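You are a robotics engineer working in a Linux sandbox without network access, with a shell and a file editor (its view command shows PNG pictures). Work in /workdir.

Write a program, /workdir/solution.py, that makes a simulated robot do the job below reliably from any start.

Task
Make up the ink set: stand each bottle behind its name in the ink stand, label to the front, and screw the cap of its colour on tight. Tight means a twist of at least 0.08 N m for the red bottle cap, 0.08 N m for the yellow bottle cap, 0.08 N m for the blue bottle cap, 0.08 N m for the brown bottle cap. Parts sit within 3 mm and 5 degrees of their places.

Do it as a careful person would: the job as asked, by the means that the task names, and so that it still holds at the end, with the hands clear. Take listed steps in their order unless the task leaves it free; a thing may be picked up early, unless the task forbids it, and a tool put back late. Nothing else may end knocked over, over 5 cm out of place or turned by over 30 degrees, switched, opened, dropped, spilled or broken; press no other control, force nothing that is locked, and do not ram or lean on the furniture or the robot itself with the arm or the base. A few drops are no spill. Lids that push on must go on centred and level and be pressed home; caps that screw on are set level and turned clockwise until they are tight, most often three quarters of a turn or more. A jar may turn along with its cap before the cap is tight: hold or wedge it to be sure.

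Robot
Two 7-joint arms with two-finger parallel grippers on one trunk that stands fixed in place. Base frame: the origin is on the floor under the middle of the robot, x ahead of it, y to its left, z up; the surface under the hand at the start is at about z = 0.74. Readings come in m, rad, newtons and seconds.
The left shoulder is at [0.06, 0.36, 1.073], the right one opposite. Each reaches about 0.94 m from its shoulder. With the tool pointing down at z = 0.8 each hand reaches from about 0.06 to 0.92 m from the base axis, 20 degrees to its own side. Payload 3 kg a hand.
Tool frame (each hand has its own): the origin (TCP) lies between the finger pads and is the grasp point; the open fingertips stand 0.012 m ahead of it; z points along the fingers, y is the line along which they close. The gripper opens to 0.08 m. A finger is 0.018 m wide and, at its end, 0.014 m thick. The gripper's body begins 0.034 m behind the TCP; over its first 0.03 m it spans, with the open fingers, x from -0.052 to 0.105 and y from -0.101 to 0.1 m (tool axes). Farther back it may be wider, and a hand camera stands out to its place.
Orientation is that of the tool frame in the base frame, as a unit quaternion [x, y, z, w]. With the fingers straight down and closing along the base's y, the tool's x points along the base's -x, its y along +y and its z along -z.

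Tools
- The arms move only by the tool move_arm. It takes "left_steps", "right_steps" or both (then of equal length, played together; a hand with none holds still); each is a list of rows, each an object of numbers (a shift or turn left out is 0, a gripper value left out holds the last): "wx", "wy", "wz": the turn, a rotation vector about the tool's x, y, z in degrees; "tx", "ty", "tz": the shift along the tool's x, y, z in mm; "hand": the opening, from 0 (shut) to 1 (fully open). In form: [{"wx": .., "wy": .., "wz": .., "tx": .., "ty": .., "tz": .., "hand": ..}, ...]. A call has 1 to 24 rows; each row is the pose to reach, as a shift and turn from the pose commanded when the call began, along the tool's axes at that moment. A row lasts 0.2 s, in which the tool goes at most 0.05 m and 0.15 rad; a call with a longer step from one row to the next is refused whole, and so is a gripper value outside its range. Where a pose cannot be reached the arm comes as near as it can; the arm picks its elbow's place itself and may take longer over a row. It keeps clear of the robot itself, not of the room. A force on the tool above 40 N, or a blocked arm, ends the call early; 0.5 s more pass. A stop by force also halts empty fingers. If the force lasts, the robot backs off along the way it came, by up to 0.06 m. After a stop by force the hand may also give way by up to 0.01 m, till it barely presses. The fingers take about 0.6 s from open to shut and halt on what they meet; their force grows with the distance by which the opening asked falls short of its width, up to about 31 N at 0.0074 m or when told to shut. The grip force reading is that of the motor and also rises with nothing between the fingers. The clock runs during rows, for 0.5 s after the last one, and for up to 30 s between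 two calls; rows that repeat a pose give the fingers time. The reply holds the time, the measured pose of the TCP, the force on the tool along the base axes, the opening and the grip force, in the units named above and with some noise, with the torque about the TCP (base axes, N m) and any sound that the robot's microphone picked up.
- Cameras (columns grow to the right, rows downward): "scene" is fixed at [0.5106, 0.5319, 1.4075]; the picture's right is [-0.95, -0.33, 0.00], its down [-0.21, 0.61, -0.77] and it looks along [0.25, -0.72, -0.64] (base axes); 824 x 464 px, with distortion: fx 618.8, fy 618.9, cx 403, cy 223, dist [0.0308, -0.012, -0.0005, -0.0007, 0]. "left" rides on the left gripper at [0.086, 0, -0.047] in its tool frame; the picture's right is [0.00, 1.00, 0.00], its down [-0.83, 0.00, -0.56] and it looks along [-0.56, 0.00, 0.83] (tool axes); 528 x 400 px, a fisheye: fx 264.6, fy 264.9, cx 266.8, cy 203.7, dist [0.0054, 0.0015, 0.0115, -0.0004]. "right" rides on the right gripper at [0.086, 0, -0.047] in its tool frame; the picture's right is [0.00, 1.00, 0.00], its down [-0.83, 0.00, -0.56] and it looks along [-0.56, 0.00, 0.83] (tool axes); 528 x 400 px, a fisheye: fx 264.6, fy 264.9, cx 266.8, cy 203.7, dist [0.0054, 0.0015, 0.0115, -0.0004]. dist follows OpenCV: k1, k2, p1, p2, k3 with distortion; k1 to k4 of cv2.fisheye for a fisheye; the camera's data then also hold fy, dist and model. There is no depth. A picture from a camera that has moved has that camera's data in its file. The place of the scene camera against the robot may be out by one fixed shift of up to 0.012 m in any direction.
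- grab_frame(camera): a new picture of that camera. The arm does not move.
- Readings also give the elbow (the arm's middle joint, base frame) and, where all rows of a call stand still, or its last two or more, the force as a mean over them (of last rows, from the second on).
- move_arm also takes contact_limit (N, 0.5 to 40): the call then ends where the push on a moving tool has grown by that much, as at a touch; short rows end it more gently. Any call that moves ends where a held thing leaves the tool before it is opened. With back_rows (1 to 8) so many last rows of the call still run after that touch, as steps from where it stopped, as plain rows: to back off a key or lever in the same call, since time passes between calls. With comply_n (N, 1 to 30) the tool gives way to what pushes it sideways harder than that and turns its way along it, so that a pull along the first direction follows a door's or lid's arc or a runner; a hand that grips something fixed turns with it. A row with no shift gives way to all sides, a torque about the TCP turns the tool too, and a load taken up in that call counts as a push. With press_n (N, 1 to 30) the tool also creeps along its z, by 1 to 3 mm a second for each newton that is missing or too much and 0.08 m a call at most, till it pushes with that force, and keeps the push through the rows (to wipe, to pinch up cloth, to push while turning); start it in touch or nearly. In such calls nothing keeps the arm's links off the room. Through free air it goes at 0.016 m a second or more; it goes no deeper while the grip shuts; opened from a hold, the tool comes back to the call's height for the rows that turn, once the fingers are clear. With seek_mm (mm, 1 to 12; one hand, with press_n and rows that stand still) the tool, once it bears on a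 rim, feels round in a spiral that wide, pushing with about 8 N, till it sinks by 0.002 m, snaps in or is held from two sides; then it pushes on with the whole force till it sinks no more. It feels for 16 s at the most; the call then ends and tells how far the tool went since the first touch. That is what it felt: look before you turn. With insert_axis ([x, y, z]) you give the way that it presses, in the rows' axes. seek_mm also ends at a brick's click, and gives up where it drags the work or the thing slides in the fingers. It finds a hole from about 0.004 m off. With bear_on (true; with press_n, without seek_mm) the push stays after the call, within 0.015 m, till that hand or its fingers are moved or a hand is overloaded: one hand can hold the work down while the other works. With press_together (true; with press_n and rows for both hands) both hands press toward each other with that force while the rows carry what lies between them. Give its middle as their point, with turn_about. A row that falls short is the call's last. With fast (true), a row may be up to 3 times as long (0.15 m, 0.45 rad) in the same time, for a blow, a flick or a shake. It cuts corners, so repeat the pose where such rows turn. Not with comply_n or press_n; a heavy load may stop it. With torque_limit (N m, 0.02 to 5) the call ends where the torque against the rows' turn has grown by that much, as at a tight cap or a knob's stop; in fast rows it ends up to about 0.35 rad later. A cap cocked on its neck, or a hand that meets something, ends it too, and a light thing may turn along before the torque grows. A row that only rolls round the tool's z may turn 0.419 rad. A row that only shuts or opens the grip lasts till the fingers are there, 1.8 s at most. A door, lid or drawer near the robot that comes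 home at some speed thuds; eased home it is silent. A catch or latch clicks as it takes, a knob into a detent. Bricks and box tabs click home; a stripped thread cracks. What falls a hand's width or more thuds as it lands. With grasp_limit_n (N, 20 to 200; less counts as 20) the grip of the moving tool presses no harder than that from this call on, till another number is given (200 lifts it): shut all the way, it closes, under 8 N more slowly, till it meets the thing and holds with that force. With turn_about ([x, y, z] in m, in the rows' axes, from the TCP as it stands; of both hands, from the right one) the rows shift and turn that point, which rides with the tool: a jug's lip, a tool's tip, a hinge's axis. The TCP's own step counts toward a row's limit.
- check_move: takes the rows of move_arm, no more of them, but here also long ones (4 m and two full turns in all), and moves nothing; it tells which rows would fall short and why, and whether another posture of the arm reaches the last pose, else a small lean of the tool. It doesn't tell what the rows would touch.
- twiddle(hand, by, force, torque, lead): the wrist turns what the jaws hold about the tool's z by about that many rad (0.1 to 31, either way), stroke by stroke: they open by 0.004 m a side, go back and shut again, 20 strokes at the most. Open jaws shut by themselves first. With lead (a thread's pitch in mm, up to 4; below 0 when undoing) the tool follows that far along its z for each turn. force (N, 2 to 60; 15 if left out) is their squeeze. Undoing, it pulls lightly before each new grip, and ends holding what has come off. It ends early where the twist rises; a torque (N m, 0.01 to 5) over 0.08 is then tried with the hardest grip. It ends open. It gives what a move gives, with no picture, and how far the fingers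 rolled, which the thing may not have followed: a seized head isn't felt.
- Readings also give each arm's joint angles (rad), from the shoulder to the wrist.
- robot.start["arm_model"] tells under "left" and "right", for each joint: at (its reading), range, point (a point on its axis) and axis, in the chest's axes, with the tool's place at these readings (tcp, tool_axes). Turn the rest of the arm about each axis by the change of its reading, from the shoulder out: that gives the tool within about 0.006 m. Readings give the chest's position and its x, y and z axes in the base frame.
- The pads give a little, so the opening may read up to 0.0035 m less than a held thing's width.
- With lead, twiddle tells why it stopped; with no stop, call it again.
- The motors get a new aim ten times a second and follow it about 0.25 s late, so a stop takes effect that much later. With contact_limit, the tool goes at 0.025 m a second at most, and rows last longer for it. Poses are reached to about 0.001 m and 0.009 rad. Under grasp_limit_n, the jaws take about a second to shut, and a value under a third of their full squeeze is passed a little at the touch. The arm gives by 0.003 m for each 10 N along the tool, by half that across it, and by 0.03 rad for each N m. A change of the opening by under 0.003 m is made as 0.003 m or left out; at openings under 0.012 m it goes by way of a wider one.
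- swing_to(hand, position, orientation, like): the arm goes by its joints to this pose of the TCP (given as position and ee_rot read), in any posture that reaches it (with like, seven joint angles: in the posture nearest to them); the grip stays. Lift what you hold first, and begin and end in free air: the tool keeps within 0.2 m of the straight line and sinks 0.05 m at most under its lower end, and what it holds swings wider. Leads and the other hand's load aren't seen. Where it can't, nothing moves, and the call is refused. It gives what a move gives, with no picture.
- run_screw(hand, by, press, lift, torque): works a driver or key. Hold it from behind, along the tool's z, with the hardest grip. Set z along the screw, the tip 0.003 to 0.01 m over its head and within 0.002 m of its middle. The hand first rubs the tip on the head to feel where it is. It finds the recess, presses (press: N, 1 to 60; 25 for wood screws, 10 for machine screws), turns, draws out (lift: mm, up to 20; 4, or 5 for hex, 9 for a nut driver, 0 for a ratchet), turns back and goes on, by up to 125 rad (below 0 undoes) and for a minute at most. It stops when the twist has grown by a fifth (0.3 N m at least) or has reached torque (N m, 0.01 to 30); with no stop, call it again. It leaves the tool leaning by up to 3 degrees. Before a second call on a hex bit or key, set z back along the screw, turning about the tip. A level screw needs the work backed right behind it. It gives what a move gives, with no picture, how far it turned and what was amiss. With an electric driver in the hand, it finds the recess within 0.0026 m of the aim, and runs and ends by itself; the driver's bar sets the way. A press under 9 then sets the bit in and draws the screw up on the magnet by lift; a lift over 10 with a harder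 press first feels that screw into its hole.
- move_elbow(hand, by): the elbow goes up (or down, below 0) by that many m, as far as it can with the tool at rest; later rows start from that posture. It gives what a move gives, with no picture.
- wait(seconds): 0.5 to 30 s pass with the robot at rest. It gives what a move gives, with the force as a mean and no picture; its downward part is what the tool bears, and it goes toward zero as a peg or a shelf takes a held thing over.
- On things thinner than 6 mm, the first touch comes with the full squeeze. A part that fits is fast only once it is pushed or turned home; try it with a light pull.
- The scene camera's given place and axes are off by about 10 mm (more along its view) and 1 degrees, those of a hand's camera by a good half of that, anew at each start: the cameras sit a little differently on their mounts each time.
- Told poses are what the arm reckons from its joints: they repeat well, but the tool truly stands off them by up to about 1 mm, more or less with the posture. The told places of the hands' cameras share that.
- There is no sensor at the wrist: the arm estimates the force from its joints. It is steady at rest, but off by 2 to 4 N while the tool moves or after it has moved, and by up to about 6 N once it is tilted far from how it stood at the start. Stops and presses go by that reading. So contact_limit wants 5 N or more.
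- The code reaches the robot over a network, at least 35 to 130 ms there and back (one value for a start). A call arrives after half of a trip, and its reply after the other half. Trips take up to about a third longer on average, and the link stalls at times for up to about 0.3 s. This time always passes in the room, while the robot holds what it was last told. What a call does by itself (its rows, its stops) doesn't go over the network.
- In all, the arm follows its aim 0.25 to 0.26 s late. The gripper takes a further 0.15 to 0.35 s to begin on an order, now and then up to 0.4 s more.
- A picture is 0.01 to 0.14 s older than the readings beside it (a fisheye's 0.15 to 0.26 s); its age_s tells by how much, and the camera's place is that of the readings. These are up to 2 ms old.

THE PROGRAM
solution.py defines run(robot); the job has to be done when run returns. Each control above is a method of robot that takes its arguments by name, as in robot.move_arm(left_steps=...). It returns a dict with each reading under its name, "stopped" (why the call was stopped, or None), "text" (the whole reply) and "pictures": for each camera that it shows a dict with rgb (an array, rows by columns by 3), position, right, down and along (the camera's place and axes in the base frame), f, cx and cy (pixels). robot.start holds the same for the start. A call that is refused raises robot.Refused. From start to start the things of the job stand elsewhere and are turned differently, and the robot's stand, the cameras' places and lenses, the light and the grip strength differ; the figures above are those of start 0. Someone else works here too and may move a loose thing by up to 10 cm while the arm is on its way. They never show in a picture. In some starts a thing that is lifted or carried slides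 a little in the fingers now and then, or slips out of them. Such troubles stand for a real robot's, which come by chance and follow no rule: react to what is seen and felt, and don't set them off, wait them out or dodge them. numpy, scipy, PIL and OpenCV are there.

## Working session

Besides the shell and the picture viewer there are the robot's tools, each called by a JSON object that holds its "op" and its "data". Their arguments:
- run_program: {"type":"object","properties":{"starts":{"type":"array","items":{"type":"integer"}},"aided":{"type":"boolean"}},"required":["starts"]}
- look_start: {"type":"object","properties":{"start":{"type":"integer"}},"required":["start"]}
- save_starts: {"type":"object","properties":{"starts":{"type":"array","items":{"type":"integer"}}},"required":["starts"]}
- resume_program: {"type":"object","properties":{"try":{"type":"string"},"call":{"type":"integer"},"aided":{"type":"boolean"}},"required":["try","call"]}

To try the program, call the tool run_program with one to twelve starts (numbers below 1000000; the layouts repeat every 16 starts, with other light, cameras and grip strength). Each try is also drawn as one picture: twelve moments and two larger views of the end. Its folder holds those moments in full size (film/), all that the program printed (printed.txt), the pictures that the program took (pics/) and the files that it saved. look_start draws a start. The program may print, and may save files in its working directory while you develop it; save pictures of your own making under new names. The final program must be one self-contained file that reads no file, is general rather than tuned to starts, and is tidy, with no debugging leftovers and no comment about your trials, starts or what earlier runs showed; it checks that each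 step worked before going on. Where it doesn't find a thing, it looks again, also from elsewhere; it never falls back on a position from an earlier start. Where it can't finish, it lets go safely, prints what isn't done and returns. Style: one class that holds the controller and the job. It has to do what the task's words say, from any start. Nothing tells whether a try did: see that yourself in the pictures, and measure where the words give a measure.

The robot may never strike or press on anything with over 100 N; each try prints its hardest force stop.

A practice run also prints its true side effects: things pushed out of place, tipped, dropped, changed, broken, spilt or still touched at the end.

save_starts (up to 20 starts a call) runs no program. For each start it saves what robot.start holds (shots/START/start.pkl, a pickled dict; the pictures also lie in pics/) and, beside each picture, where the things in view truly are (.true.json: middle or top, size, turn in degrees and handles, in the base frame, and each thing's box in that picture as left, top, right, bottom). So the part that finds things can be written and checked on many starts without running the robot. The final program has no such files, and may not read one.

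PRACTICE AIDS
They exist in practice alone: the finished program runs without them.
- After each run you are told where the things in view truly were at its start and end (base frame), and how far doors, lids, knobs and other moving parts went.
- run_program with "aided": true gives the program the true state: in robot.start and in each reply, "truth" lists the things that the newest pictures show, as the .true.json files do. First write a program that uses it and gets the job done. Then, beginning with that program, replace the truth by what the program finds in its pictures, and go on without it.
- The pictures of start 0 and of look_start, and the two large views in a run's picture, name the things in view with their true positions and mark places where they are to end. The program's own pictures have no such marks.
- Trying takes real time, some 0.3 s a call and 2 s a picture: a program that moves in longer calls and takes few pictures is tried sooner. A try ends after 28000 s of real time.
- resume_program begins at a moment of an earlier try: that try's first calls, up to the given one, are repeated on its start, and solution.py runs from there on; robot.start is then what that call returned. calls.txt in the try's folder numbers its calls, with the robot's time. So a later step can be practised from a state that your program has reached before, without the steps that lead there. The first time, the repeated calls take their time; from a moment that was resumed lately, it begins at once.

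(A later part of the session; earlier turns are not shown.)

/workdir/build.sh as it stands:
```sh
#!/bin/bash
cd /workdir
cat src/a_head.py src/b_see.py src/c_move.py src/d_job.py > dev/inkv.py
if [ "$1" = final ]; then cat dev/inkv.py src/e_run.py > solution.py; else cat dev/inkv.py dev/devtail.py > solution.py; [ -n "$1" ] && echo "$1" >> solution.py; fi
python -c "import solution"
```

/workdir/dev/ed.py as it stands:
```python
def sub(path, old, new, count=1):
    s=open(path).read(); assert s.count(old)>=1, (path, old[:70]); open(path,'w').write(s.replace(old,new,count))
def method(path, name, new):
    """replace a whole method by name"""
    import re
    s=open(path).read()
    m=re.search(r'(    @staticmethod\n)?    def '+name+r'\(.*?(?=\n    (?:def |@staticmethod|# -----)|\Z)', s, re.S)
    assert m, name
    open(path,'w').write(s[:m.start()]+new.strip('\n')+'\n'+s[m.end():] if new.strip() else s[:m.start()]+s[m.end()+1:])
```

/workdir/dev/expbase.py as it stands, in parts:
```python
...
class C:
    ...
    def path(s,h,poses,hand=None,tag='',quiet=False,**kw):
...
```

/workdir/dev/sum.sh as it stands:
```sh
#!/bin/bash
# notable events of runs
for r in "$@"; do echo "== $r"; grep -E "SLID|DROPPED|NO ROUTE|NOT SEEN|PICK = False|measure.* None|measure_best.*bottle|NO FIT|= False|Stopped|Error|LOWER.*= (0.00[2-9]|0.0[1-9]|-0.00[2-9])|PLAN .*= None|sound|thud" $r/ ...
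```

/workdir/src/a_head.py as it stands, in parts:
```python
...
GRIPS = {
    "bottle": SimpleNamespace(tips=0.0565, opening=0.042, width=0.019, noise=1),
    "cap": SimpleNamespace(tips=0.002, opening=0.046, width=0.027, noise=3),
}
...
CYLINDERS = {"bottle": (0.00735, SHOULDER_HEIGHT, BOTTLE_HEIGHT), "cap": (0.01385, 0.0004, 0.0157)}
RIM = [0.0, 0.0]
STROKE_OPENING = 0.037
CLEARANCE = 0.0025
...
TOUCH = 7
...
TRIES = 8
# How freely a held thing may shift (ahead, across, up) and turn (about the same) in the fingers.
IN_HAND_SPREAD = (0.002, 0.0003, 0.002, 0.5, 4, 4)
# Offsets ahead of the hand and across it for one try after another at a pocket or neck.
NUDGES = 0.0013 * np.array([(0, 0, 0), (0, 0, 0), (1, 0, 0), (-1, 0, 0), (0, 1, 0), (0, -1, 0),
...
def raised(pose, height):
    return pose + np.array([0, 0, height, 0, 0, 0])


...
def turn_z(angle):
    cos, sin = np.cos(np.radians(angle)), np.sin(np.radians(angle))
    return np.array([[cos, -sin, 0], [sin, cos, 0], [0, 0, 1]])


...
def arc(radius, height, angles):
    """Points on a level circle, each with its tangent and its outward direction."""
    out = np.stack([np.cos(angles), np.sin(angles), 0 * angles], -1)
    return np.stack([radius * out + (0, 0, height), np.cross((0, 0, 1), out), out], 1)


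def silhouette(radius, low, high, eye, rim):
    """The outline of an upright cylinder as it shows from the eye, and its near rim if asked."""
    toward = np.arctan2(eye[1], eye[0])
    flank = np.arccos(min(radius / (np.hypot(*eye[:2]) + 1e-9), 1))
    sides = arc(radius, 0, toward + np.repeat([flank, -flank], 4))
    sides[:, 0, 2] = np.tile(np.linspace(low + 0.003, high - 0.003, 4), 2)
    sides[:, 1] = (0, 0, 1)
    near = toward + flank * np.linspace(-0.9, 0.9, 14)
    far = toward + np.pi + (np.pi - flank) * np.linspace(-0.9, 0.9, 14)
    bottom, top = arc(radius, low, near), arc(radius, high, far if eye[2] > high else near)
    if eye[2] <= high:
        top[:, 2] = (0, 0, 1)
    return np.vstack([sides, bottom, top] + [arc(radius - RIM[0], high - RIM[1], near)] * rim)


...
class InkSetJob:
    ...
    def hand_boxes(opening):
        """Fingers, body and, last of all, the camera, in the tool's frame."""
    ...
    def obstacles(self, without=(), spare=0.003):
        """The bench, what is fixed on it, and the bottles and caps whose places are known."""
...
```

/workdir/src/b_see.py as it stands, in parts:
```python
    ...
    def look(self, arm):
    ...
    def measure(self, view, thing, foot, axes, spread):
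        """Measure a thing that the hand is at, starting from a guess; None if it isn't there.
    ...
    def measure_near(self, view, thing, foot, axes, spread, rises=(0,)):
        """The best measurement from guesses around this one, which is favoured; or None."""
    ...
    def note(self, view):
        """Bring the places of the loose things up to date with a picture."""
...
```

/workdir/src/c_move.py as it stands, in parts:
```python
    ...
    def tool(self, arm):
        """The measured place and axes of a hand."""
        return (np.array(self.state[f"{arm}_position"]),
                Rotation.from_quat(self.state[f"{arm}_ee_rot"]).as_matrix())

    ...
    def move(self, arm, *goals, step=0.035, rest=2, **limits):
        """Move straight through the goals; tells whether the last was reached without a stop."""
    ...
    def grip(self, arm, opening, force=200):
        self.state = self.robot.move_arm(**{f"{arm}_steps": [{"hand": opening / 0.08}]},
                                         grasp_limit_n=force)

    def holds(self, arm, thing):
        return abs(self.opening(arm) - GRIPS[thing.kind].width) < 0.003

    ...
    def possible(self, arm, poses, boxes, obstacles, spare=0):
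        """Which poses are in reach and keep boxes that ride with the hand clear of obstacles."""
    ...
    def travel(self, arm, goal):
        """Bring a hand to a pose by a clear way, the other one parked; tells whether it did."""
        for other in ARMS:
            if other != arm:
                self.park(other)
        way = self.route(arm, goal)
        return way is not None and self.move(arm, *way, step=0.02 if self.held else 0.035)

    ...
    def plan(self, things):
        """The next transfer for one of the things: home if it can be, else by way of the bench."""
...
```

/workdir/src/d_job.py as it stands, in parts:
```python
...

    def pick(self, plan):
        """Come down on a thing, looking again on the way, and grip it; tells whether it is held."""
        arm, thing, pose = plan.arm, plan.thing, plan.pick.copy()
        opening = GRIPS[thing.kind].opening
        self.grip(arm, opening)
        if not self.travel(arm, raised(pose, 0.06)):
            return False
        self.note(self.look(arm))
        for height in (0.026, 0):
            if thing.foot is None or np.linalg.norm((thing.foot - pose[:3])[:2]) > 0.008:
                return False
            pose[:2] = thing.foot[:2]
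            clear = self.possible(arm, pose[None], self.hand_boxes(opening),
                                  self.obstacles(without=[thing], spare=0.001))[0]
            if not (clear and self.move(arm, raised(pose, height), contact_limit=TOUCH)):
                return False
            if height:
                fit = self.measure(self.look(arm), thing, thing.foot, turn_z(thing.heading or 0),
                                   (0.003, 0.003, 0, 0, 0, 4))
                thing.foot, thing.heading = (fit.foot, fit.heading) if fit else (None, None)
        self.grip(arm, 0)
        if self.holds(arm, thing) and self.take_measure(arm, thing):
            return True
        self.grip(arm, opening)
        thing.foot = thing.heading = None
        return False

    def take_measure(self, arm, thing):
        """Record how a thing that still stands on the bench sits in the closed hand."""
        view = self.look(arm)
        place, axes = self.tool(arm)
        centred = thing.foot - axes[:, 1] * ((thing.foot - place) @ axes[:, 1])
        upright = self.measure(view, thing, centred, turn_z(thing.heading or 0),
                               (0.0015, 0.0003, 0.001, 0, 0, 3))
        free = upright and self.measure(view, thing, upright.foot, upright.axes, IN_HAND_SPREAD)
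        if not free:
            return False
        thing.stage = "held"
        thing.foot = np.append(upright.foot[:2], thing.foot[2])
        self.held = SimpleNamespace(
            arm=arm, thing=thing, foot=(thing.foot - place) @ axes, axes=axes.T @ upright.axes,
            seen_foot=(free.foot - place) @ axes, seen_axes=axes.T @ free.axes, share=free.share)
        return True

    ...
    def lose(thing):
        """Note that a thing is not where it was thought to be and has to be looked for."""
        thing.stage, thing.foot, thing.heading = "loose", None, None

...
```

```bash
cd /workdir && cut -c1-200 runs/016_start60/trace.txt | head -90
```

```text
  18.8  FIND_STAND = (array([872.,  28., 768.,   0.]), '') 
  41.9  CALIBRATE right = (array([881.2,  29.7, 768. ,  -0.2]), array([ 0.9,  6.1, -7.7,  3.9, -0.4,  2.3])) 
  63.5  CALIBRATE left = (array([879.7,  29.6, 768. ,   0. ]), array([ 1.2, -0.4, -6.2, -4.4,  3.6, -2.9])) 
  63.5  NOTE view0 red bottle None -> [719.3 284.5 740. ] None
  63.5  NOTE view0 blue bottle None -> [705.3 165.8 740. ] None
  63.5  NOTE view1 red cap None -> [ 698.7 -221.9  740. ] None
  63.5  NOTE view1 blue cap None -> [703.3 -62.  740. ] None
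  63.5  NOTE view2 yellow bottle None -> [785.4  36.6 740. ] None
  63.5  NOTE view2 brown bottle None -> [822.8 186.3 740. ] 31.9395
  63.5  NOTE view2 yellow cap None -> [ 825.3 -144.7  740. ] None
  63.5  NOTE view2 brown cap None -> [809.9 -91.2 740. ] None
  63.5  NOTE view3 blue bottle [705.3 165.8 740. ] -> [707.5 166.8 740. ] 119.7177
  63.5  NOTE view6 yellow bottle [786.1  37.8 740. ] -> [786.1  37.8 740. ] -124.9386
  69.3  LOOK_FROM left [720.3 283.6 865.   83.4   0.    0. ] = None 
  73.2   NOTE view11 red bottle [719.9 284.9 740. ] -> [720.  285.1 740. ] 8.0137
  73.2  LOOK_FROM left [719.9 284.9 865.   -6.5   0.    0. ] = None 
  73.2  PLAN (red bottle,yellow bottle,blue bottle,brown bottle) = plan(red bottle left home [720.  285.1 810.9   8.   21.    0. ] -> [879.7 107.6 818.9   0.   21.    0. ]) cpu 0.1
  79.8   measure view13 red bottle fit([719.5 285.1 740. ] h8.2 tilt[-0. -0.] n44 1.00)
  83.6   measure view14 red bottle fit([719.7 285.9 740. ] h9.6 tilt[-0.  0.] n44 1.00)
  83.6   measure view14 red bottle fit([720.6 285.9 740.2] h9.2 tilt[-1.  -0.1] n44 1.00)
  83.6  PICK = True 
  90.3  measure view15 red bottle fit([880.3 106.9 777. ] h-0.9 tilt[-0.9  0.4] n44 1.00)
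  90.3  stand view15 [0.1 0.1 0.  0.1]
  92.8  TRUE OFFSET red bottle left [879.5 107.8 818.9  -1.7  20.9   0. ] [0. 1.] -92.0 0 z 0.808
  95.3   MOVE left False [879.5 107.8 817.9  -1.7  20.9   0. ] err [ 0.2  0.1 19.1] [ 0.2 -0.3 -0.2] F [-0.9, -1.9, -0.1] Tz 0.22 op 0.0187 stopped in row 9 (left hand): the force on the tool changed 
  95.3  LOWER [879.5 107.8 818.9  -1.7  20.9   0. ] = 0.0181 
 100.2  LOWER [879.5 107.8 818.9  -1.7  20.9   0. ] = 0.0003 
 103.1  RELEASE placed 0.0370 = None 
 103.1   measure view16 red bottle fit([879.4 107.1 747.9] h-0.1 tilt[-0.  0.] n44 1.00)
 103.1  CHECK_BOTTLE view16 red bottle = True 
 103.1  PLAN (yellow bottle,blue bottle,brown bottle) = plan(yellow bottle left spot [ 783.6   36.7  808.5 -124.9    0.     0. ] -> [779.8  49.5 808.5   0.1   0.    0. ]) cpu 0.2
 112.9   measure view18 yellow bottle fit([783.8  37.2 740. ] h-125.0 tilt[0. 0.] n44 1.00)
 116.7   measure view19 yellow bottle fit([783.7  37.3 740.2] h-125.0 tilt[0. 0.] n44 1.00)
 116.7   measure view19 yellow bottle fit([783.5  37.1 740.4] h-125.0 tilt[0.3 0.4] n44 1.00)
 116.7  PICK = True 
 122.6  measure view20 yellow bottle fit([780.9  49.2 751.3] h5.5 tilt[-1.  -0.2] n44 1.00)
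 122.6  SLID view20 [ 0.9 -0.1 -0.4] [-0.1 -0.3  5.3]
 126.3  LOWER [779.1  49.8 809.   -5.3   0.2   0. ] = 0.0002 
 129.0  RELEASE loose 0.0420 = None 
 129.0  PLAN (yellow bottle,blue bottle,brown bottle) = plan(yellow bottle left home [779.8  48.9 811.3 -30.   27.    0. ] -> [879.8  55.7 819.3 -29.9  27.    0. ]) cpu 0.1
 135.4   measure view22 yellow bottle fit([779.4  49.1 740. ] h0.0 tilt[-0.  0.] n44 1.00)
 139.3   measure view23 yellow bottle fit([779.4  49.3 740.1] h0.2 tilt[0. 0.] n44 1.00)
 139.3   measure view23 yellow bottle fit([779.8  48.9 740.1] h-0.2 tilt[-0.3  0.2] n44 1.00)
 139.3  PICK = True 
 143.4  measure view24 yellow bottle fit([880.8  55.5 776.1] h-0.3 tilt[-0.6  0.4] n35 0.80)
 143.4  stand view24 [-1.2  0.5  0.  -0.2]
 144.7  TRUE OFFSET yellow bottle left [879.   56.3 818.6 -29.8  26.9   0. ] [-1.  1.] -90.0 0 z 0.808
 148.9  LOWER [879.   56.3 818.6 -29.8  26.9   0. ] = 0.0003 
 151.9  RELEASE placed 0.0370 = None 
 151.9   measure view25 yellow bottle fit([878.8  56.2 748.3] h-0.1 tilt[-0.  0.] n44 1.00)
 151.9  CHECK_BOTTLE view25 yellow bottle = True 
 151.9  PLAN (blue bottle,brown bottle) = plan(blue bottle left spot [706.  166.6 808.5  89.7   0.    0. ] -> [778.6  90.3 808.5 -30.1   0.    0. ]) cpu 0.2
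 161.6   measure view27 blue bottle fit([705.9 165.8 740. ] h119.5 tilt[0. 0.] n44 1.00)
 165.5   measure view28 blue bottle fit([706.3 165.6 740.3] h120.1 tilt[-0.  0.] n44 1.00)
 165.5   measure view28 blue bottle fit([706.5 165.7 740.2] h119.8 tilt[-0.1  0.1] n44 1.00)
 165.5  PICK = True 
 171.4  measure view29 blue bottle fit([780.1  89.9 751. ] h-0.5 tilt[-0.3 -0.1] n44 1.00)
 171.4  SLID view29 [ 1.5 -0.2 -0.7] [ 0.  -0.5 -0.4]
 175.1  LOWER [778.   90.4 809.6 -30.1  -0.7   0. ] = -0.0006 
 177.8  RELEASE loose 0.0420 = None 
 177.8  PLAN (blue bottle,brown bottle) = plan(blue bottle left home [779.   90.5 811.5 -20.2  39.    0. ] -> [878.6   4.2 819.5 -20.1  39.    0. ]) cpu 0.0
 184.1   measure view31 blue bottle fit([778.6  90.9 740. ] h-1.0 tilt[-0.  0.] n44 1.00)
 187.6   measure view32 blue bottle fit([778.5  90.8 739.9] h-0.3 tilt[0. 0.] n44 1.00)
 187.6   measure view32 blue bottle fit([779.3  90.2 740.2] h-1.0 tilt[-1.1  0.5] n44 1.00)
 187.6  PICK = True 
 192.1  measure view33 blue bottle fit([879.3   3.2 777.1] h-1.2 tilt[-1.5  1.1] n42 0.95)
 192.1  stand view33 [-0.5  0.   0.   0.2]
 193.4  TRUE OFFSET blue bottle left [878.4   4.3 819.6 -19.5  39.    0. ] [0. 1.] -90.0 0 z 0.808
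 197.7  LOWER [878.4   4.3 819.6 -19.5  39.    0. ] = 0.0002 
 200.2  RELEASE placed 0.0370 = None 
 200.2   measure view34 blue bottle fit([878.5   3.8 748.3] h0.2 tilt[-0.  0.] n44 1.00)
 200.2  CHECK_BOTTLE view34 blue bottle = True 
 200.2  PLAN (brown bottle) = plan(brown bottle left spot [819.4 185.8 808.5  32.5   0.    0. ] -> [778.1  50.  808.5   0.1   0.    0. ]) cpu 0.2
 207.8   measure view36 brown bottle fit([819.8 185.4 740. ] h32.5 tilt[-0.  0.] n44 1.00)
 211.6   measure view37 brown bottle fit([819.8 185.4 740. ] h32.5 tilt[-0.  0.] n44 1.00)
 211.6   measure view37 brown bottle fit([820.  185.4 740.1] h32.2 tilt[-0.3 -0.1] n44 1.00)
 211.6  PICK = True 
 215.9  measure view38 brown bottle fit([778.7  50.  751.8] h-0.4 tilt[-0.2 -0.1] n44 1.00)
 219.6  LOWER [778.   50.1 808.3   0.1   0.1   0. ] = -0.0000 
 222.3  RELEASE loose 0.0420 = None 
 222.3  PLAN (brown bottle) = plan(brown bottle right home [777.9  49.9 811.3  19.8  27.    0. ] -> [878.3 -47.8 819.3  20.1  27.    0. ]) cpu 0.0
 236.3   measure view40 brown bottle fit([781.2  52.3 740. ] h-0.0 tilt[ 0. -0.] n44 1.00)
 240.2   measure view41 brown bottle fit([781.2  52.  740.6] h-1.1 tilt[0. 0.] n35 0.80)
 240.2   measure view41 brown bottle fit([779.8  51.5 740.7] h-1.2 tilt[1.3 0.5] n35 0.80)
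 240.2  PICK = True 
 244.9  measure view42 brown bottle fit([877.3 -47.6 778.2] h0.2 tilt[1.3 0.6] n35 0.80)
 244.9  stand view42 NO FIT
 246.2  TRUE OFFSET brown bottle right [878.5 -47.9 819.5  20.9  27.    0. ] [-3. -1.] -89.0 0 z 0.808
 248.5   MOVE right False [878.5 -47.9 818.5  20.9  27.    0. ] err [ 0.4 -0.1 20.8] [ 0.1  0.2 -0.2] F [-0.1, 1.6, 0.5] Tz 0.01 op 0.019 stopped in row 8 (right hand): the force on the tool changed b
 248.5  LOWER [878.5 -47.9 819.5  20.9  27.    0. ] = 0.0198 
```

```bash
cd /workdir && cut -c1-200 runs/016_start60/trace.txt | sed -n 90,135p; W=150 dev/sum.sh runs/016_start{48,49,50,51,52,54,55,56,57,58} | grep -v "stand view" | head -90
```

```text
 248.5  LOWER [878.5 -47.9 819.5  20.9  27.    0. ] = 0.0198 
 249.7  measure view43 brown bottle fit([876.6 -48.7 775.5] h-0.2 tilt[1.8 0.8] n35 0.80)
 249.7  stand view43 NO FIT
 252.2  TRUE OFFSET brown bottle right [878.5 -47.9 819.5  20.9  27.    0. ] [-3. -1.] -89.0 1 z 0.808
 254.5   MOVE right False [878.5 -47.9 818.5  20.9  27.    0. ] err [-0.3 -0.2 21.1] [ 0.2 -0.  -0. ] F [0.1, 2.3, 2.6] Tz -0.02 op 0.019 stopped in row 8 (right hand): the force on the tool changed b
 254.5  LOWER [878.5 -47.9 819.5  20.9  27.    0. ] = 0.0201 
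 255.7  measure view44 brown bottle fit([877.1 -48.1 775.7] h0.6 tilt[1.3 0.5] n37 0.84)
 255.7  stand view44 NO FIT
 258.2  TRUE OFFSET brown bottle right [879.7 -47.4 819.5  20.9  27.    0. ] [-2.  0.] -89.0 1 z 0.808
 260.5   MOVE right False [879.7 -47.4 818.5  20.9  27.    0. ] err [ 0.3  0.3 20.9] [-0.4  0.1 -0.2] F [0.0, 1.0, 1.8] Tz 0.15 op 0.019 stopped in row 8 (right hand): the force on the tool changed by
 260.5  LOWER [879.7 -47.4 819.5  20.9  27.    0. ] = 0.0199 
 261.7  measure view45 brown bottle fit([876.6 -48.1 775.7] h0.5 tilt[1.9 0.8] n35 0.80)
 261.7  SLID view45 [-0.8 -0.3  0.1] [-0.3  0.7 -0. ]
 261.7  stand view45 NO FIT
 263.1  TRUE OFFSET brown bottle right [877.1 -48.4 819.4  21.   27.8   0. ] [-5. -2.] -89.0 0 z 0.807
 265.6   MOVE right False [877.1 -48.4 818.4  21.   27.8   0. ] err [ 0.4 -0.5 21. ] [-0.  -0.3 -0.1] F [1.3, -1.5, -0.1] Tz 0.16 op 0.019 stopped in row 9 (right hand): the force on the tool changed 
 265.6  LOWER [877.1 -48.4 819.4  21.   27.8   0. ] = 0.0200 
 266.8  measure view46 brown bottle fit([874.6 -49.3 775.6] h-0.1 tilt[1.9 1. ] n35 0.80)
 266.8  stand view46 NO FIT
 268.0  TRUE OFFSET brown bottle right [877.9 -46.7 819.4  21.   27.8   0. ] [-4. -1.] -89.0 0 z 0.808
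 270.4   MOVE right False [877.9 -46.7 818.4  21.   27.8   0. ] err [ 0.5  0.2 20.7] [ 0.3 -0.   0.2] F [-0.3, 1.2, 1.1] Tz 0.04 op 0.019 stopped in row 9 (right hand): the force on the tool changed b
 270.4  LOWER [877.9 -46.7 819.4  21.   27.8   0. ] = 0.0197 
 271.6  measure view47 brown bottle fit([874.4 -48.  775.7] h-0.1 tilt[2.5 1.2] n35 0.80)
 271.6  SLID view47 [-1.2 -0.4  0. ] [-0.4  1.1 -0.1]
 271.6  stand view47 NO FIT
 275.3  TRUE OFFSET brown bottle right [878.7 -49.2 819.4  21.1  28.9   0. ] [-3. -3.] -89.0 0 z 0.808
 277.7   MOVE right False [878.7 -49.2 818.4  21.1  28.9   0. ] err [ 0.3  0.7 21.1] [-0.2  0.1  0.3] F [-0.2, 0.6, -1.3] Tz -0.02 op 0.019 stopped in row 9 (right hand): the force on the tool changed
 277.7  LOWER [878.7 -49.2 819.4  21.1  28.9   0. ] = 0.0201 
 278.9  measure view48 brown bottle fit([877.1 -49.2 775.5] h0.6 tilt[ 0.9 -0. ] n35 0.80)
 278.9  stand view48 NO FIT
 281.3  TRUE OFFSET brown bottle right [880.7 -47.1 819.4  21.1  28.9   0. ] [-1. -1.] -89.0 0 z 0.808
 284.1   MOVE right False [880.7 -47.1 818.4  21.1  28.9   0. ] err [ 0.9  0.  19.4] [ 0.4 -0.3  0.1] F [0.3, 0.5, -1.0] Tz 0.03 op 0.0187 stopped in row 11 (right hand): the force on the tool changed
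 284.1  LOWER [880.7 -47.1 819.4  21.1  28.9   0. ] = 0.0184 
 287.7   MOVE right False [880.7 -47.1 818.4  21.1  28.9   0. ] err [ 0.1  0.2 17.3] [-0.2  0.2 -0.1] F [0.6, 0.8, -4.4] Tz -0.08 op 0.019 stopped in row 5 (right hand): the force on the tool changed 
 287.7  LOWER [880.7 -47.1 819.4  21.1  28.9   0. ] = 0.0163 
 292.5  LOWER [880.7 -47.1 819.4  21.1  28.9   0. ] = 0.0015 
 295.3  RELEASE placed 0.0370 = None 
 295.3   measure view49 brown bottle fit([879.1 -47.4 751.1] h-0.5 tilt[-0.  0.] n44 1.00)
 295.3  CHECK_BOTTLE view49 brown bottle = False 
 297.6  LOOK_FROM right [787.  -77.5 930.   21.2   0.    0. ] = None 
 299.5  LOOK_FROM right [738.3 -50.1 930.   24.6   0.    0. ] = None 
 302.3  LOOK_FROM right [ 738.6 -210.1  930.    12.5    0.     0. ] = None 
 304.6  LOOK_FROM right [ 826.6 -215.9  930.    10.6    0.     0. ] = None 
 313.2  LOOK_FROM left [804.4 126.9 930.  -17.4   0.    0. ] = None 
 315.1  LOOK_FROM left [738.  109.9 930.  -20.2   0.    0. ] = None 
 317.9  LOOK_FROM left [737.6 269.9 930.   -7.6   0.    0. ] = None 
== runs/016_start48
 147.8  SLID view24 [ 0.7  0.1 -0.5] [ 0.  -0.4 -0.7]
 185.2  TRUE SLIDE yellow bottle view29 [-0.1  2.4 -1.8] tilt 1
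 185.2  SLID view29 [-0.6 -0.3 -0.7] [-0.2 -0.4  4.4]
 209.7  LOWER [829.6 -45.1 818.4  19.1  14.9   0. ] = 0.0175 
 672.7  TRUE SLIDE red cap view65 [ 1.3  0.7 -1.1] tilt 0
== runs/016_start49
 136.3  SLID view23 [-1.1  0.3  0.2] [ 0.1  0.4 -0.9]
 141.4  LOWER [ 731.1 -147.4  817.9   20.1   15.4    0. ] = 0.0182 
== runs/016_start50
 168.7  DROPPED brown bottle [670.3 167.7 822.4  86.3  15.    0. ] 0.0131
 229.5  DROPPED brown bottle [673.  152.8 847.9  86.3  15.    0. ] 0.0
 303.5  SLID view50 [ 0.  -0.3 -0.8] [-0.1  0.2  0.7]
== runs/016_start51
 110.5  LOWER [780.1  56.3 816.8 -10.6  -0.2   0. ] = 0.0172 
 139.7  LOWER [781.1 -48.3 818.3   0.2  15.2   0. ] = 0.0181 
 199.3  measure view32 red bottle None
 199.3  measure_best view32 red bottle None
 199.3  TRUE SLIDE red bottle view32 [ -3.6  -0.8 -12. ] tilt 0
 199.3  LOAD NOT SEEN view32 [0. 0. 0.] [ 0. -0.  0.]
 202.4  LOWER [679.9 229.5 808.3   9.9   0.1   0. ] = 0.0119 
 223.4  LOWER [781.  108.  817.9 -20.4   7.7   0. ] = 0.0173 
 566.9  LOWER [782.  108.5 824.9 -20.5  -0.1   0. ] = 0.0047 
== runs/016_start52
 194.3  LOWER [779.7  51.9 816.5   0.3  -0.3   0. ] = 0.0171 
 224.4  TRUE SLIDE blue bottle view39 [-1.6  0.7  0.5] tilt 0
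== runs/016_start54
 122.0  LOWER [730.2  56.4 817.1  -1.   -0.1   0. ] = 0.0184 
 181.5  SLID view30 [ 0.6 -0.4 -0.4] [-0.1 -0.4  1. ]
== runs/016_start55
 157.1  SLID view28 [-0.3  0.2 -0.7] [0.2 0.2 0.2]
== runs/016_start56
  96.7  DROPPED yellow bottle [619.9  34.9 825.1   0.8   0.    0. ] 0.0
 178.9  LOWER [780.8 158.4 816.6  -0.   -0.2   0. ] = 0.0179 
 208.4  LOWER [780.4   2.3 817.4  20.    8.    0. ] = 0.0181 
 487.8  TRUE SLIDE blue cap view58 [-0.   0.6 -2.3] tilt 1
 492.0  LOWER [779.   53.7 827.1  29.6  14.9   0. ] = 0.0022 
== runs/016_start57
  96.7  SLID view17 [-1.   0.1 -0. ] [ 0.   0.4 -0.4]
 131.0  SLID view22 [-0.2 -0.2 -0.2] [-0.1 -0.   4.2]
 134.6  LOWER [731.7 -46.9 817.9  16.    8.2   0. ] = 0.0185 
 151.8  PICK = False 
 233.0  LOWER [731.  -98.3 818.2  20.3  14.9   0. ] = 0.0186 
 389.3  LOWER [727.3 -99.1 825.1  19.6  -0.2   0. ] = 0.0064 
 390.4  SLID view51 [-0.3 -0.   1.5] [ 1.1 -3.1  0. ]
 394.7  LOWER [728.3 -98.9 823.6  19.6  -3.4   0. ] = 0.0020 
 505.1    measure_best view53 brown cap None
 535.0    measure_best view55 brown cap None
== runs/016_start58
 128.4  DROPPED blue bottle [664.5 112.2 848.1  86.6  15.    0. ] 0.0
 174.6  SLID view30 [0.4 0.1 0.1] [ 0.1 -0.2 -3.2]
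 210.2  SLID view35 [-0.8  0.5 -0.5] [0.2 0.3 0.2]
 272.1  LOWER [780.7 -97.  817.2  21.    8.    0. ] = 0.0184 
```

```bash
cd /workdir && python - <<'E'
import sys; sys.path.insert(0,'dev')
from ed import *
A,B,C,D='src/a_head.py','src/b_see.py','src/c_move.py','src/d_job.py'
sub(A,"RIM = [0.0, 0.0]\n","")
sub(A,"[arc(radius - RIM[0], high - RIM[1], near)] * rim","[arc(radius, high, near)] * rim")
E
./build.sh; sed -n 1,40p dev/t4.py; timeout 560 python dev/t5.py | tail -60
```

```text
import sys,time; sys.path.insert(0,'dev')
from data import *; from inkv import *
np.set_printoptions(precision=1,suppress=True,linewidth=200)
D=load()
NAME={('bottle','red'):'madder',('bottle','yellow'):'weld',('bottle','blue'):'woad',('bottle','brown'):'walnut',**{('cap',c):c for c in COLOURS}}
class Rb:
    def grab_frame(s,camera): return {'pictures':{camera:s.pic}}
def setup(L):
    r=Rb(); r.start=L[0]['state']; j=InkSetJob(r)
    def view(e): r.pic=e['pic']; j.state=e['state']; return j.look(e['arm'])
    over=[view(e) for e in L[:2]]
    j.stand=max((j.search_stand(v) for v in over),key=lambda m:m[0])[1]
    j.stand[:2]=np.array(L[-1]['truth']['ink stand']['centre'][:2])+0.003
    for arm in ARMS:
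        cal=[view(e) for e in L if e['arm']==arm and e['tag']=='cal']
        st,m=j.fit_stand(cal,np.append(j.stand,np.zeros(6)),[.005,.005,.0005,2]+[.005]*3+[.012]*3,(16,12,8,6,4,3,2,2))
        j.stand=st; j.stand[2]=STAND_TOP
    over=[view(e) for e in L[:2]]
    j.read_tags(cal); j.locate_leaflet(over)
    return j,view
if __name__=='__main__':
  for s,L in D.items():
    t0=time.time(); j,view=setup(L)
    T=L[-1]['truth']; lf=T['ink set leaflet']; R=turn_z(lf['yaw']+90); c=np.array(lf['centre'])-R[:,0]*lf['size'][1]/2
    b=j.leaflet[0]; foot=b[0]-b[3]-b[1]*(13/17)
    print(s,list(j.slots),'leaflet err',((foot-c)@R)[:2]*1000,'yaw',round(np.degrees(np.arctan2(b[1][1],b[1][0]))),lf['yaw']+90,'t',round(time.time()-t0,1))
    t0=time.time()
    for i,e in enumerate(L):
        v=view(e); out=''
        fb=j.sight_bottles(v); before={k:t.foot for k,t in j.things.items()}; j.note(v); fc=j.sight_caps(v)
        for k,t in j.things.items():
            tr=[b for n,b in e['truth'].items() if n.startswith(NAME[k])]
            tr=tr[0] if tr else [b for n,b in T.items() if n.startswith(NAME[k])][0]
            f=(fb if k[0]=='bottle' else fc).get(k[1])
            if f is None: txt='LOST' if before[k] is not None and t.foot is None else '.'
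            else:
                txt='%.1f'%(np.linalg.norm(f[:2]-tr['centre'][:2])*1000)
                if k[0]=='bottle':
                    h=j.label_heading(v,f,j.screens(without=[t]))
                    if h is not None: txt+='/%d'%wrap(h-tr['yaw']-90)Traceback (most recent call last):
  File "/workdir/dev/t5.py", line 7, in <module>
    j,view=setup(L)
           ~~~~~^^^
  File "/workdir/dev/t4.py", line 16, in setup
    st,m=j.fit_stand(cal,np.append(j.stand,np.zeros(6)),[.005,.005,.0005,2]+[.005]*3+[.012]*3,(16,12,8,6,4,3,2,2))
         ^^^^^^^^^^^
AttributeError: 'InkSetJob' object has no attribute 'fit_stand'. Did you mean: 'find_stand'?
```

```bash
cd /workdir && cut -c1-200 runs/016_start57/trace.txt | sed -n '/^ 370/,/^ 56/p' | head -50; grep -n "brown cap" runs/016_start57/trace.txt | cut -c1-200
```

```text
10:  62.8  NOTE view1 brown cap None -> [ 571.1 -109.5  740. ] None
86: 240.6  PLAN (red cap,yellow cap,blue cap,brown cap) = plan(yellow cap right home [621.7 -64.9 754.   20.    0.    0. ] -> [730.3   5.8 825.   30.1   0.    0. ]) cpu 0.2
106: 368.1  PLAN (red cap,blue cap,brown cap) = plan(brown cap right home [ 570.3 -109.2  754.    30.     0.     0. ] -> [728.4 -99.4 825.   19.6   0.    0. ]) cpu 0.2
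107: 374.9   measure view48 brown cap fit([ 571.1 -109.6  740. ] h0.0 tilt[ 0. -0.] n30 0.83)
108: 378.7   measure view49 brown cap fit([ 571.6 -109.1  739.3] h0.0 tilt[0. 0.] n22 0.88)
109: 378.7   measure view49 brown cap fit([ 571.9 -108.9  739. ] h0.0 tilt[0.4 0.2] n23 0.92)
111: 383.5  measure view50 brown cap fit([728.3 -99.9 829.1] h0.0 tilt[-1.2 -0.2] n24 0.96)
113: 387.0  TRUE OFFSET brown cap right [727.3 -99.1 825.1  19.6  -0.2   0. ] [-4.  0.] -86.0 0 z 0.831
116: 390.4  measure view51 brown cap fit([727.8 -99.4 828.1] h0.0 tilt[-2.4 -0.7] n23 0.92)
119: 391.7  TRUE OFFSET brown cap right [728.3 -98.9 823.6  19.6  -3.4   0. ] [-2.  0.] -86.0 1 z 0.829
123: 398.7   PLAN_STROKES brown cap = (right,[728.  -98.9 821.5  80.    0.    0. ],[728.  -98.9 820.5 -40.    0.    0. ]) 
125: 403.3    measure_best view52 brown cap fit([728.4 -99.7 811.7] h0.0 tilt[0. 0.] n25 0.69)
126: 403.3   CAP_LIFT right brown cap = 0.0067 
129: 505.1    measure_best view53 brown cap None
130: 505.1   CAP_LIFT right brown cap = None 
131: 505.1  SCREW brown cap = None 
132: 505.1   PLAN_STROKES brown cap = (right,[728.7 -99.9 821.5  80.    0.    0. ],[728.7 -99.9 820.5 -40.    0.    0. ]) 
134: 510.5    measure_best view54 brown cap fit([ 729.1 -100.   805.4] h0.0 tilt[ 0. -0.] n21 0.58)
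135: 510.5   CAP_LIFT right brown cap = 0.0004 
138: 535.0    measure_best view55 brown cap None
139: 535.0   CAP_LIFT right brown cap = None 
140: 535.0  SCREW brown cap = None 
141: 535.0   PLAN_STROKES brown cap = (right,[ 728.8 -100.1  821.5   80.     0.     0. ],[ 728.8 -100.1  820.5  -40.     0.     0. ]) 
143: 540.5    measure_best view56 brown cap fit([729.7 -99.8 805.4] h0.0 tilt[ 0. -0.] n26 0.72)
144: 540.5   CAP_LIFT right brown cap = 0.0004 
147: 564.3    measure_best view57 brown cap fit([ 729.6 -100.   805.2] h0.0 tilt[-0. -0.] n23 0.64)
148: 564.3   CAP_LIFT right brown cap = 0.0002 
149: 564.3  SCREW brown cap = None 
```

```bash
cd /workdir && python - <<'E'
import sys; sys.path.insert(0,'dev')
from ed import *
A,B,C,D='src/a_head.py','src/b_see.py','src/c_move.py','src/d_job.py'
sub(A,'''# How freely a held thing may shift (ahead, across, up) and turn (about the same) in the fingers.
IN_HAND_SPREAD = (0.002, 0.0003, 0.002, 0.5, 4, 4)
''','''# How far a load may sink in the fingers; it is carried that much clear of what lies below.
SAG = 0.014
# How freely a thing may shift (ahead, across, up) and turn (about the same) against a guess.
ON_BENCH = (0.003, 0.003, 0, 0, 0, 4)
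IN_HAND = (0.002, 0.0003, 0.002, 0, 0, 4)
TILTING = (0.002, 0.0003, 0.002, 0.5, 4, 4)
AT_HOME = (0.0007, 0.0007, 0.0015, 0, 0, 2)
''')
sub(A,"SimpleNamespace(tips=0.0565, opening=0.042, width=0.019, noise=1)","SimpleNamespace(tips=0.0565, opening=0.042, width=0.019, noise=2.5)")
sub(A,"SimpleNamespace(tips=0.002, opening=0.046, width=0.027, noise=3)","SimpleNamespace(tips=0.002, opening=0.046, width=0.027, noise=4)")

method(D,'pick','''
    def pick(self, plan):
        """Come down on a thing, looking again on the way, and grip it; tells whether it is held."""
        arm, thing, pose = plan.arm, plan.thing, plan.pick.copy()
        opening = GRIPS[thing.kind].opening
        self.grip(arm, opening)
        if not self.travel(arm, raised(pose, 0.06)):
            return False
        self.note(self.look(arm))
        for height in (0.026, 0):
            if thing.foot is None or np.linalg.norm((thing.foot - pose[:3])[:2]) > 0.008:
                return False
            pose[:2] = thing.foot[:2]
            clear = self.possible(arm, pose[None], self.hand_boxes(opening),
                                  self.obstacles(without=[thing], spare=0.001))[0]
            if not (clear and self.move(arm, raised(pose, height), contact_limit=TOUCH)):
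                return False
            if height:
                fit = self.measure_near(self.look(arm), thing, thing.foot,
                                        turn_z(thing.heading or 0), ON_BENCH)
                thing.foot, thing.heading = (fit.foot, fit.heading) if fit else (None, None)
        self.grip(arm, 0)
        if self.holds(arm, thing) and self.take_measure(arm, thing):
            return True
        self.grip(arm, opening)
        self.lose(thing)
        return False
''')
method(D,'take_measure','''
    def take_measure(self, arm, thing):
        """Record how a thing that still stands upright sits in the closed hand."""
        view = self.look(arm)
        place, axes = self.tool(arm)
        centred = thing.foot - axes[:, 1] * ((thing.foot - place) @ axes[:, 1])
        fit = self.measure_near(view, thing, centred, turn_z(thing.heading or 0), IN_HAND)
        if not fit:
            return False
        tilted = self.measure(view, thing, fit.foot, fit.axes, TILTING) or fit
        thing.stage = "held"
        self.held = SimpleNamespace(arm=arm, thing=thing, foot=(fit.foot - place) @ axes,
                                    axes=axes.T @ fit.axes, misjudged=tilted.axes[:, 2] @ axes)
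        return True
''')
E
grep -n "def check_load" -A28 src/d_job.py | head -5
```

```text
125:    def check_load(self, view):
126-        """Follow the held thing if it has slid in the fingers; tells whether it was made out."""
127-        held = self.held
128-        place, axes = self.tool(held.arm)
129-        fit = self.measure(view, held.thing, place + axes @ held.seen_foot, axes @ held.seen_axes,
```

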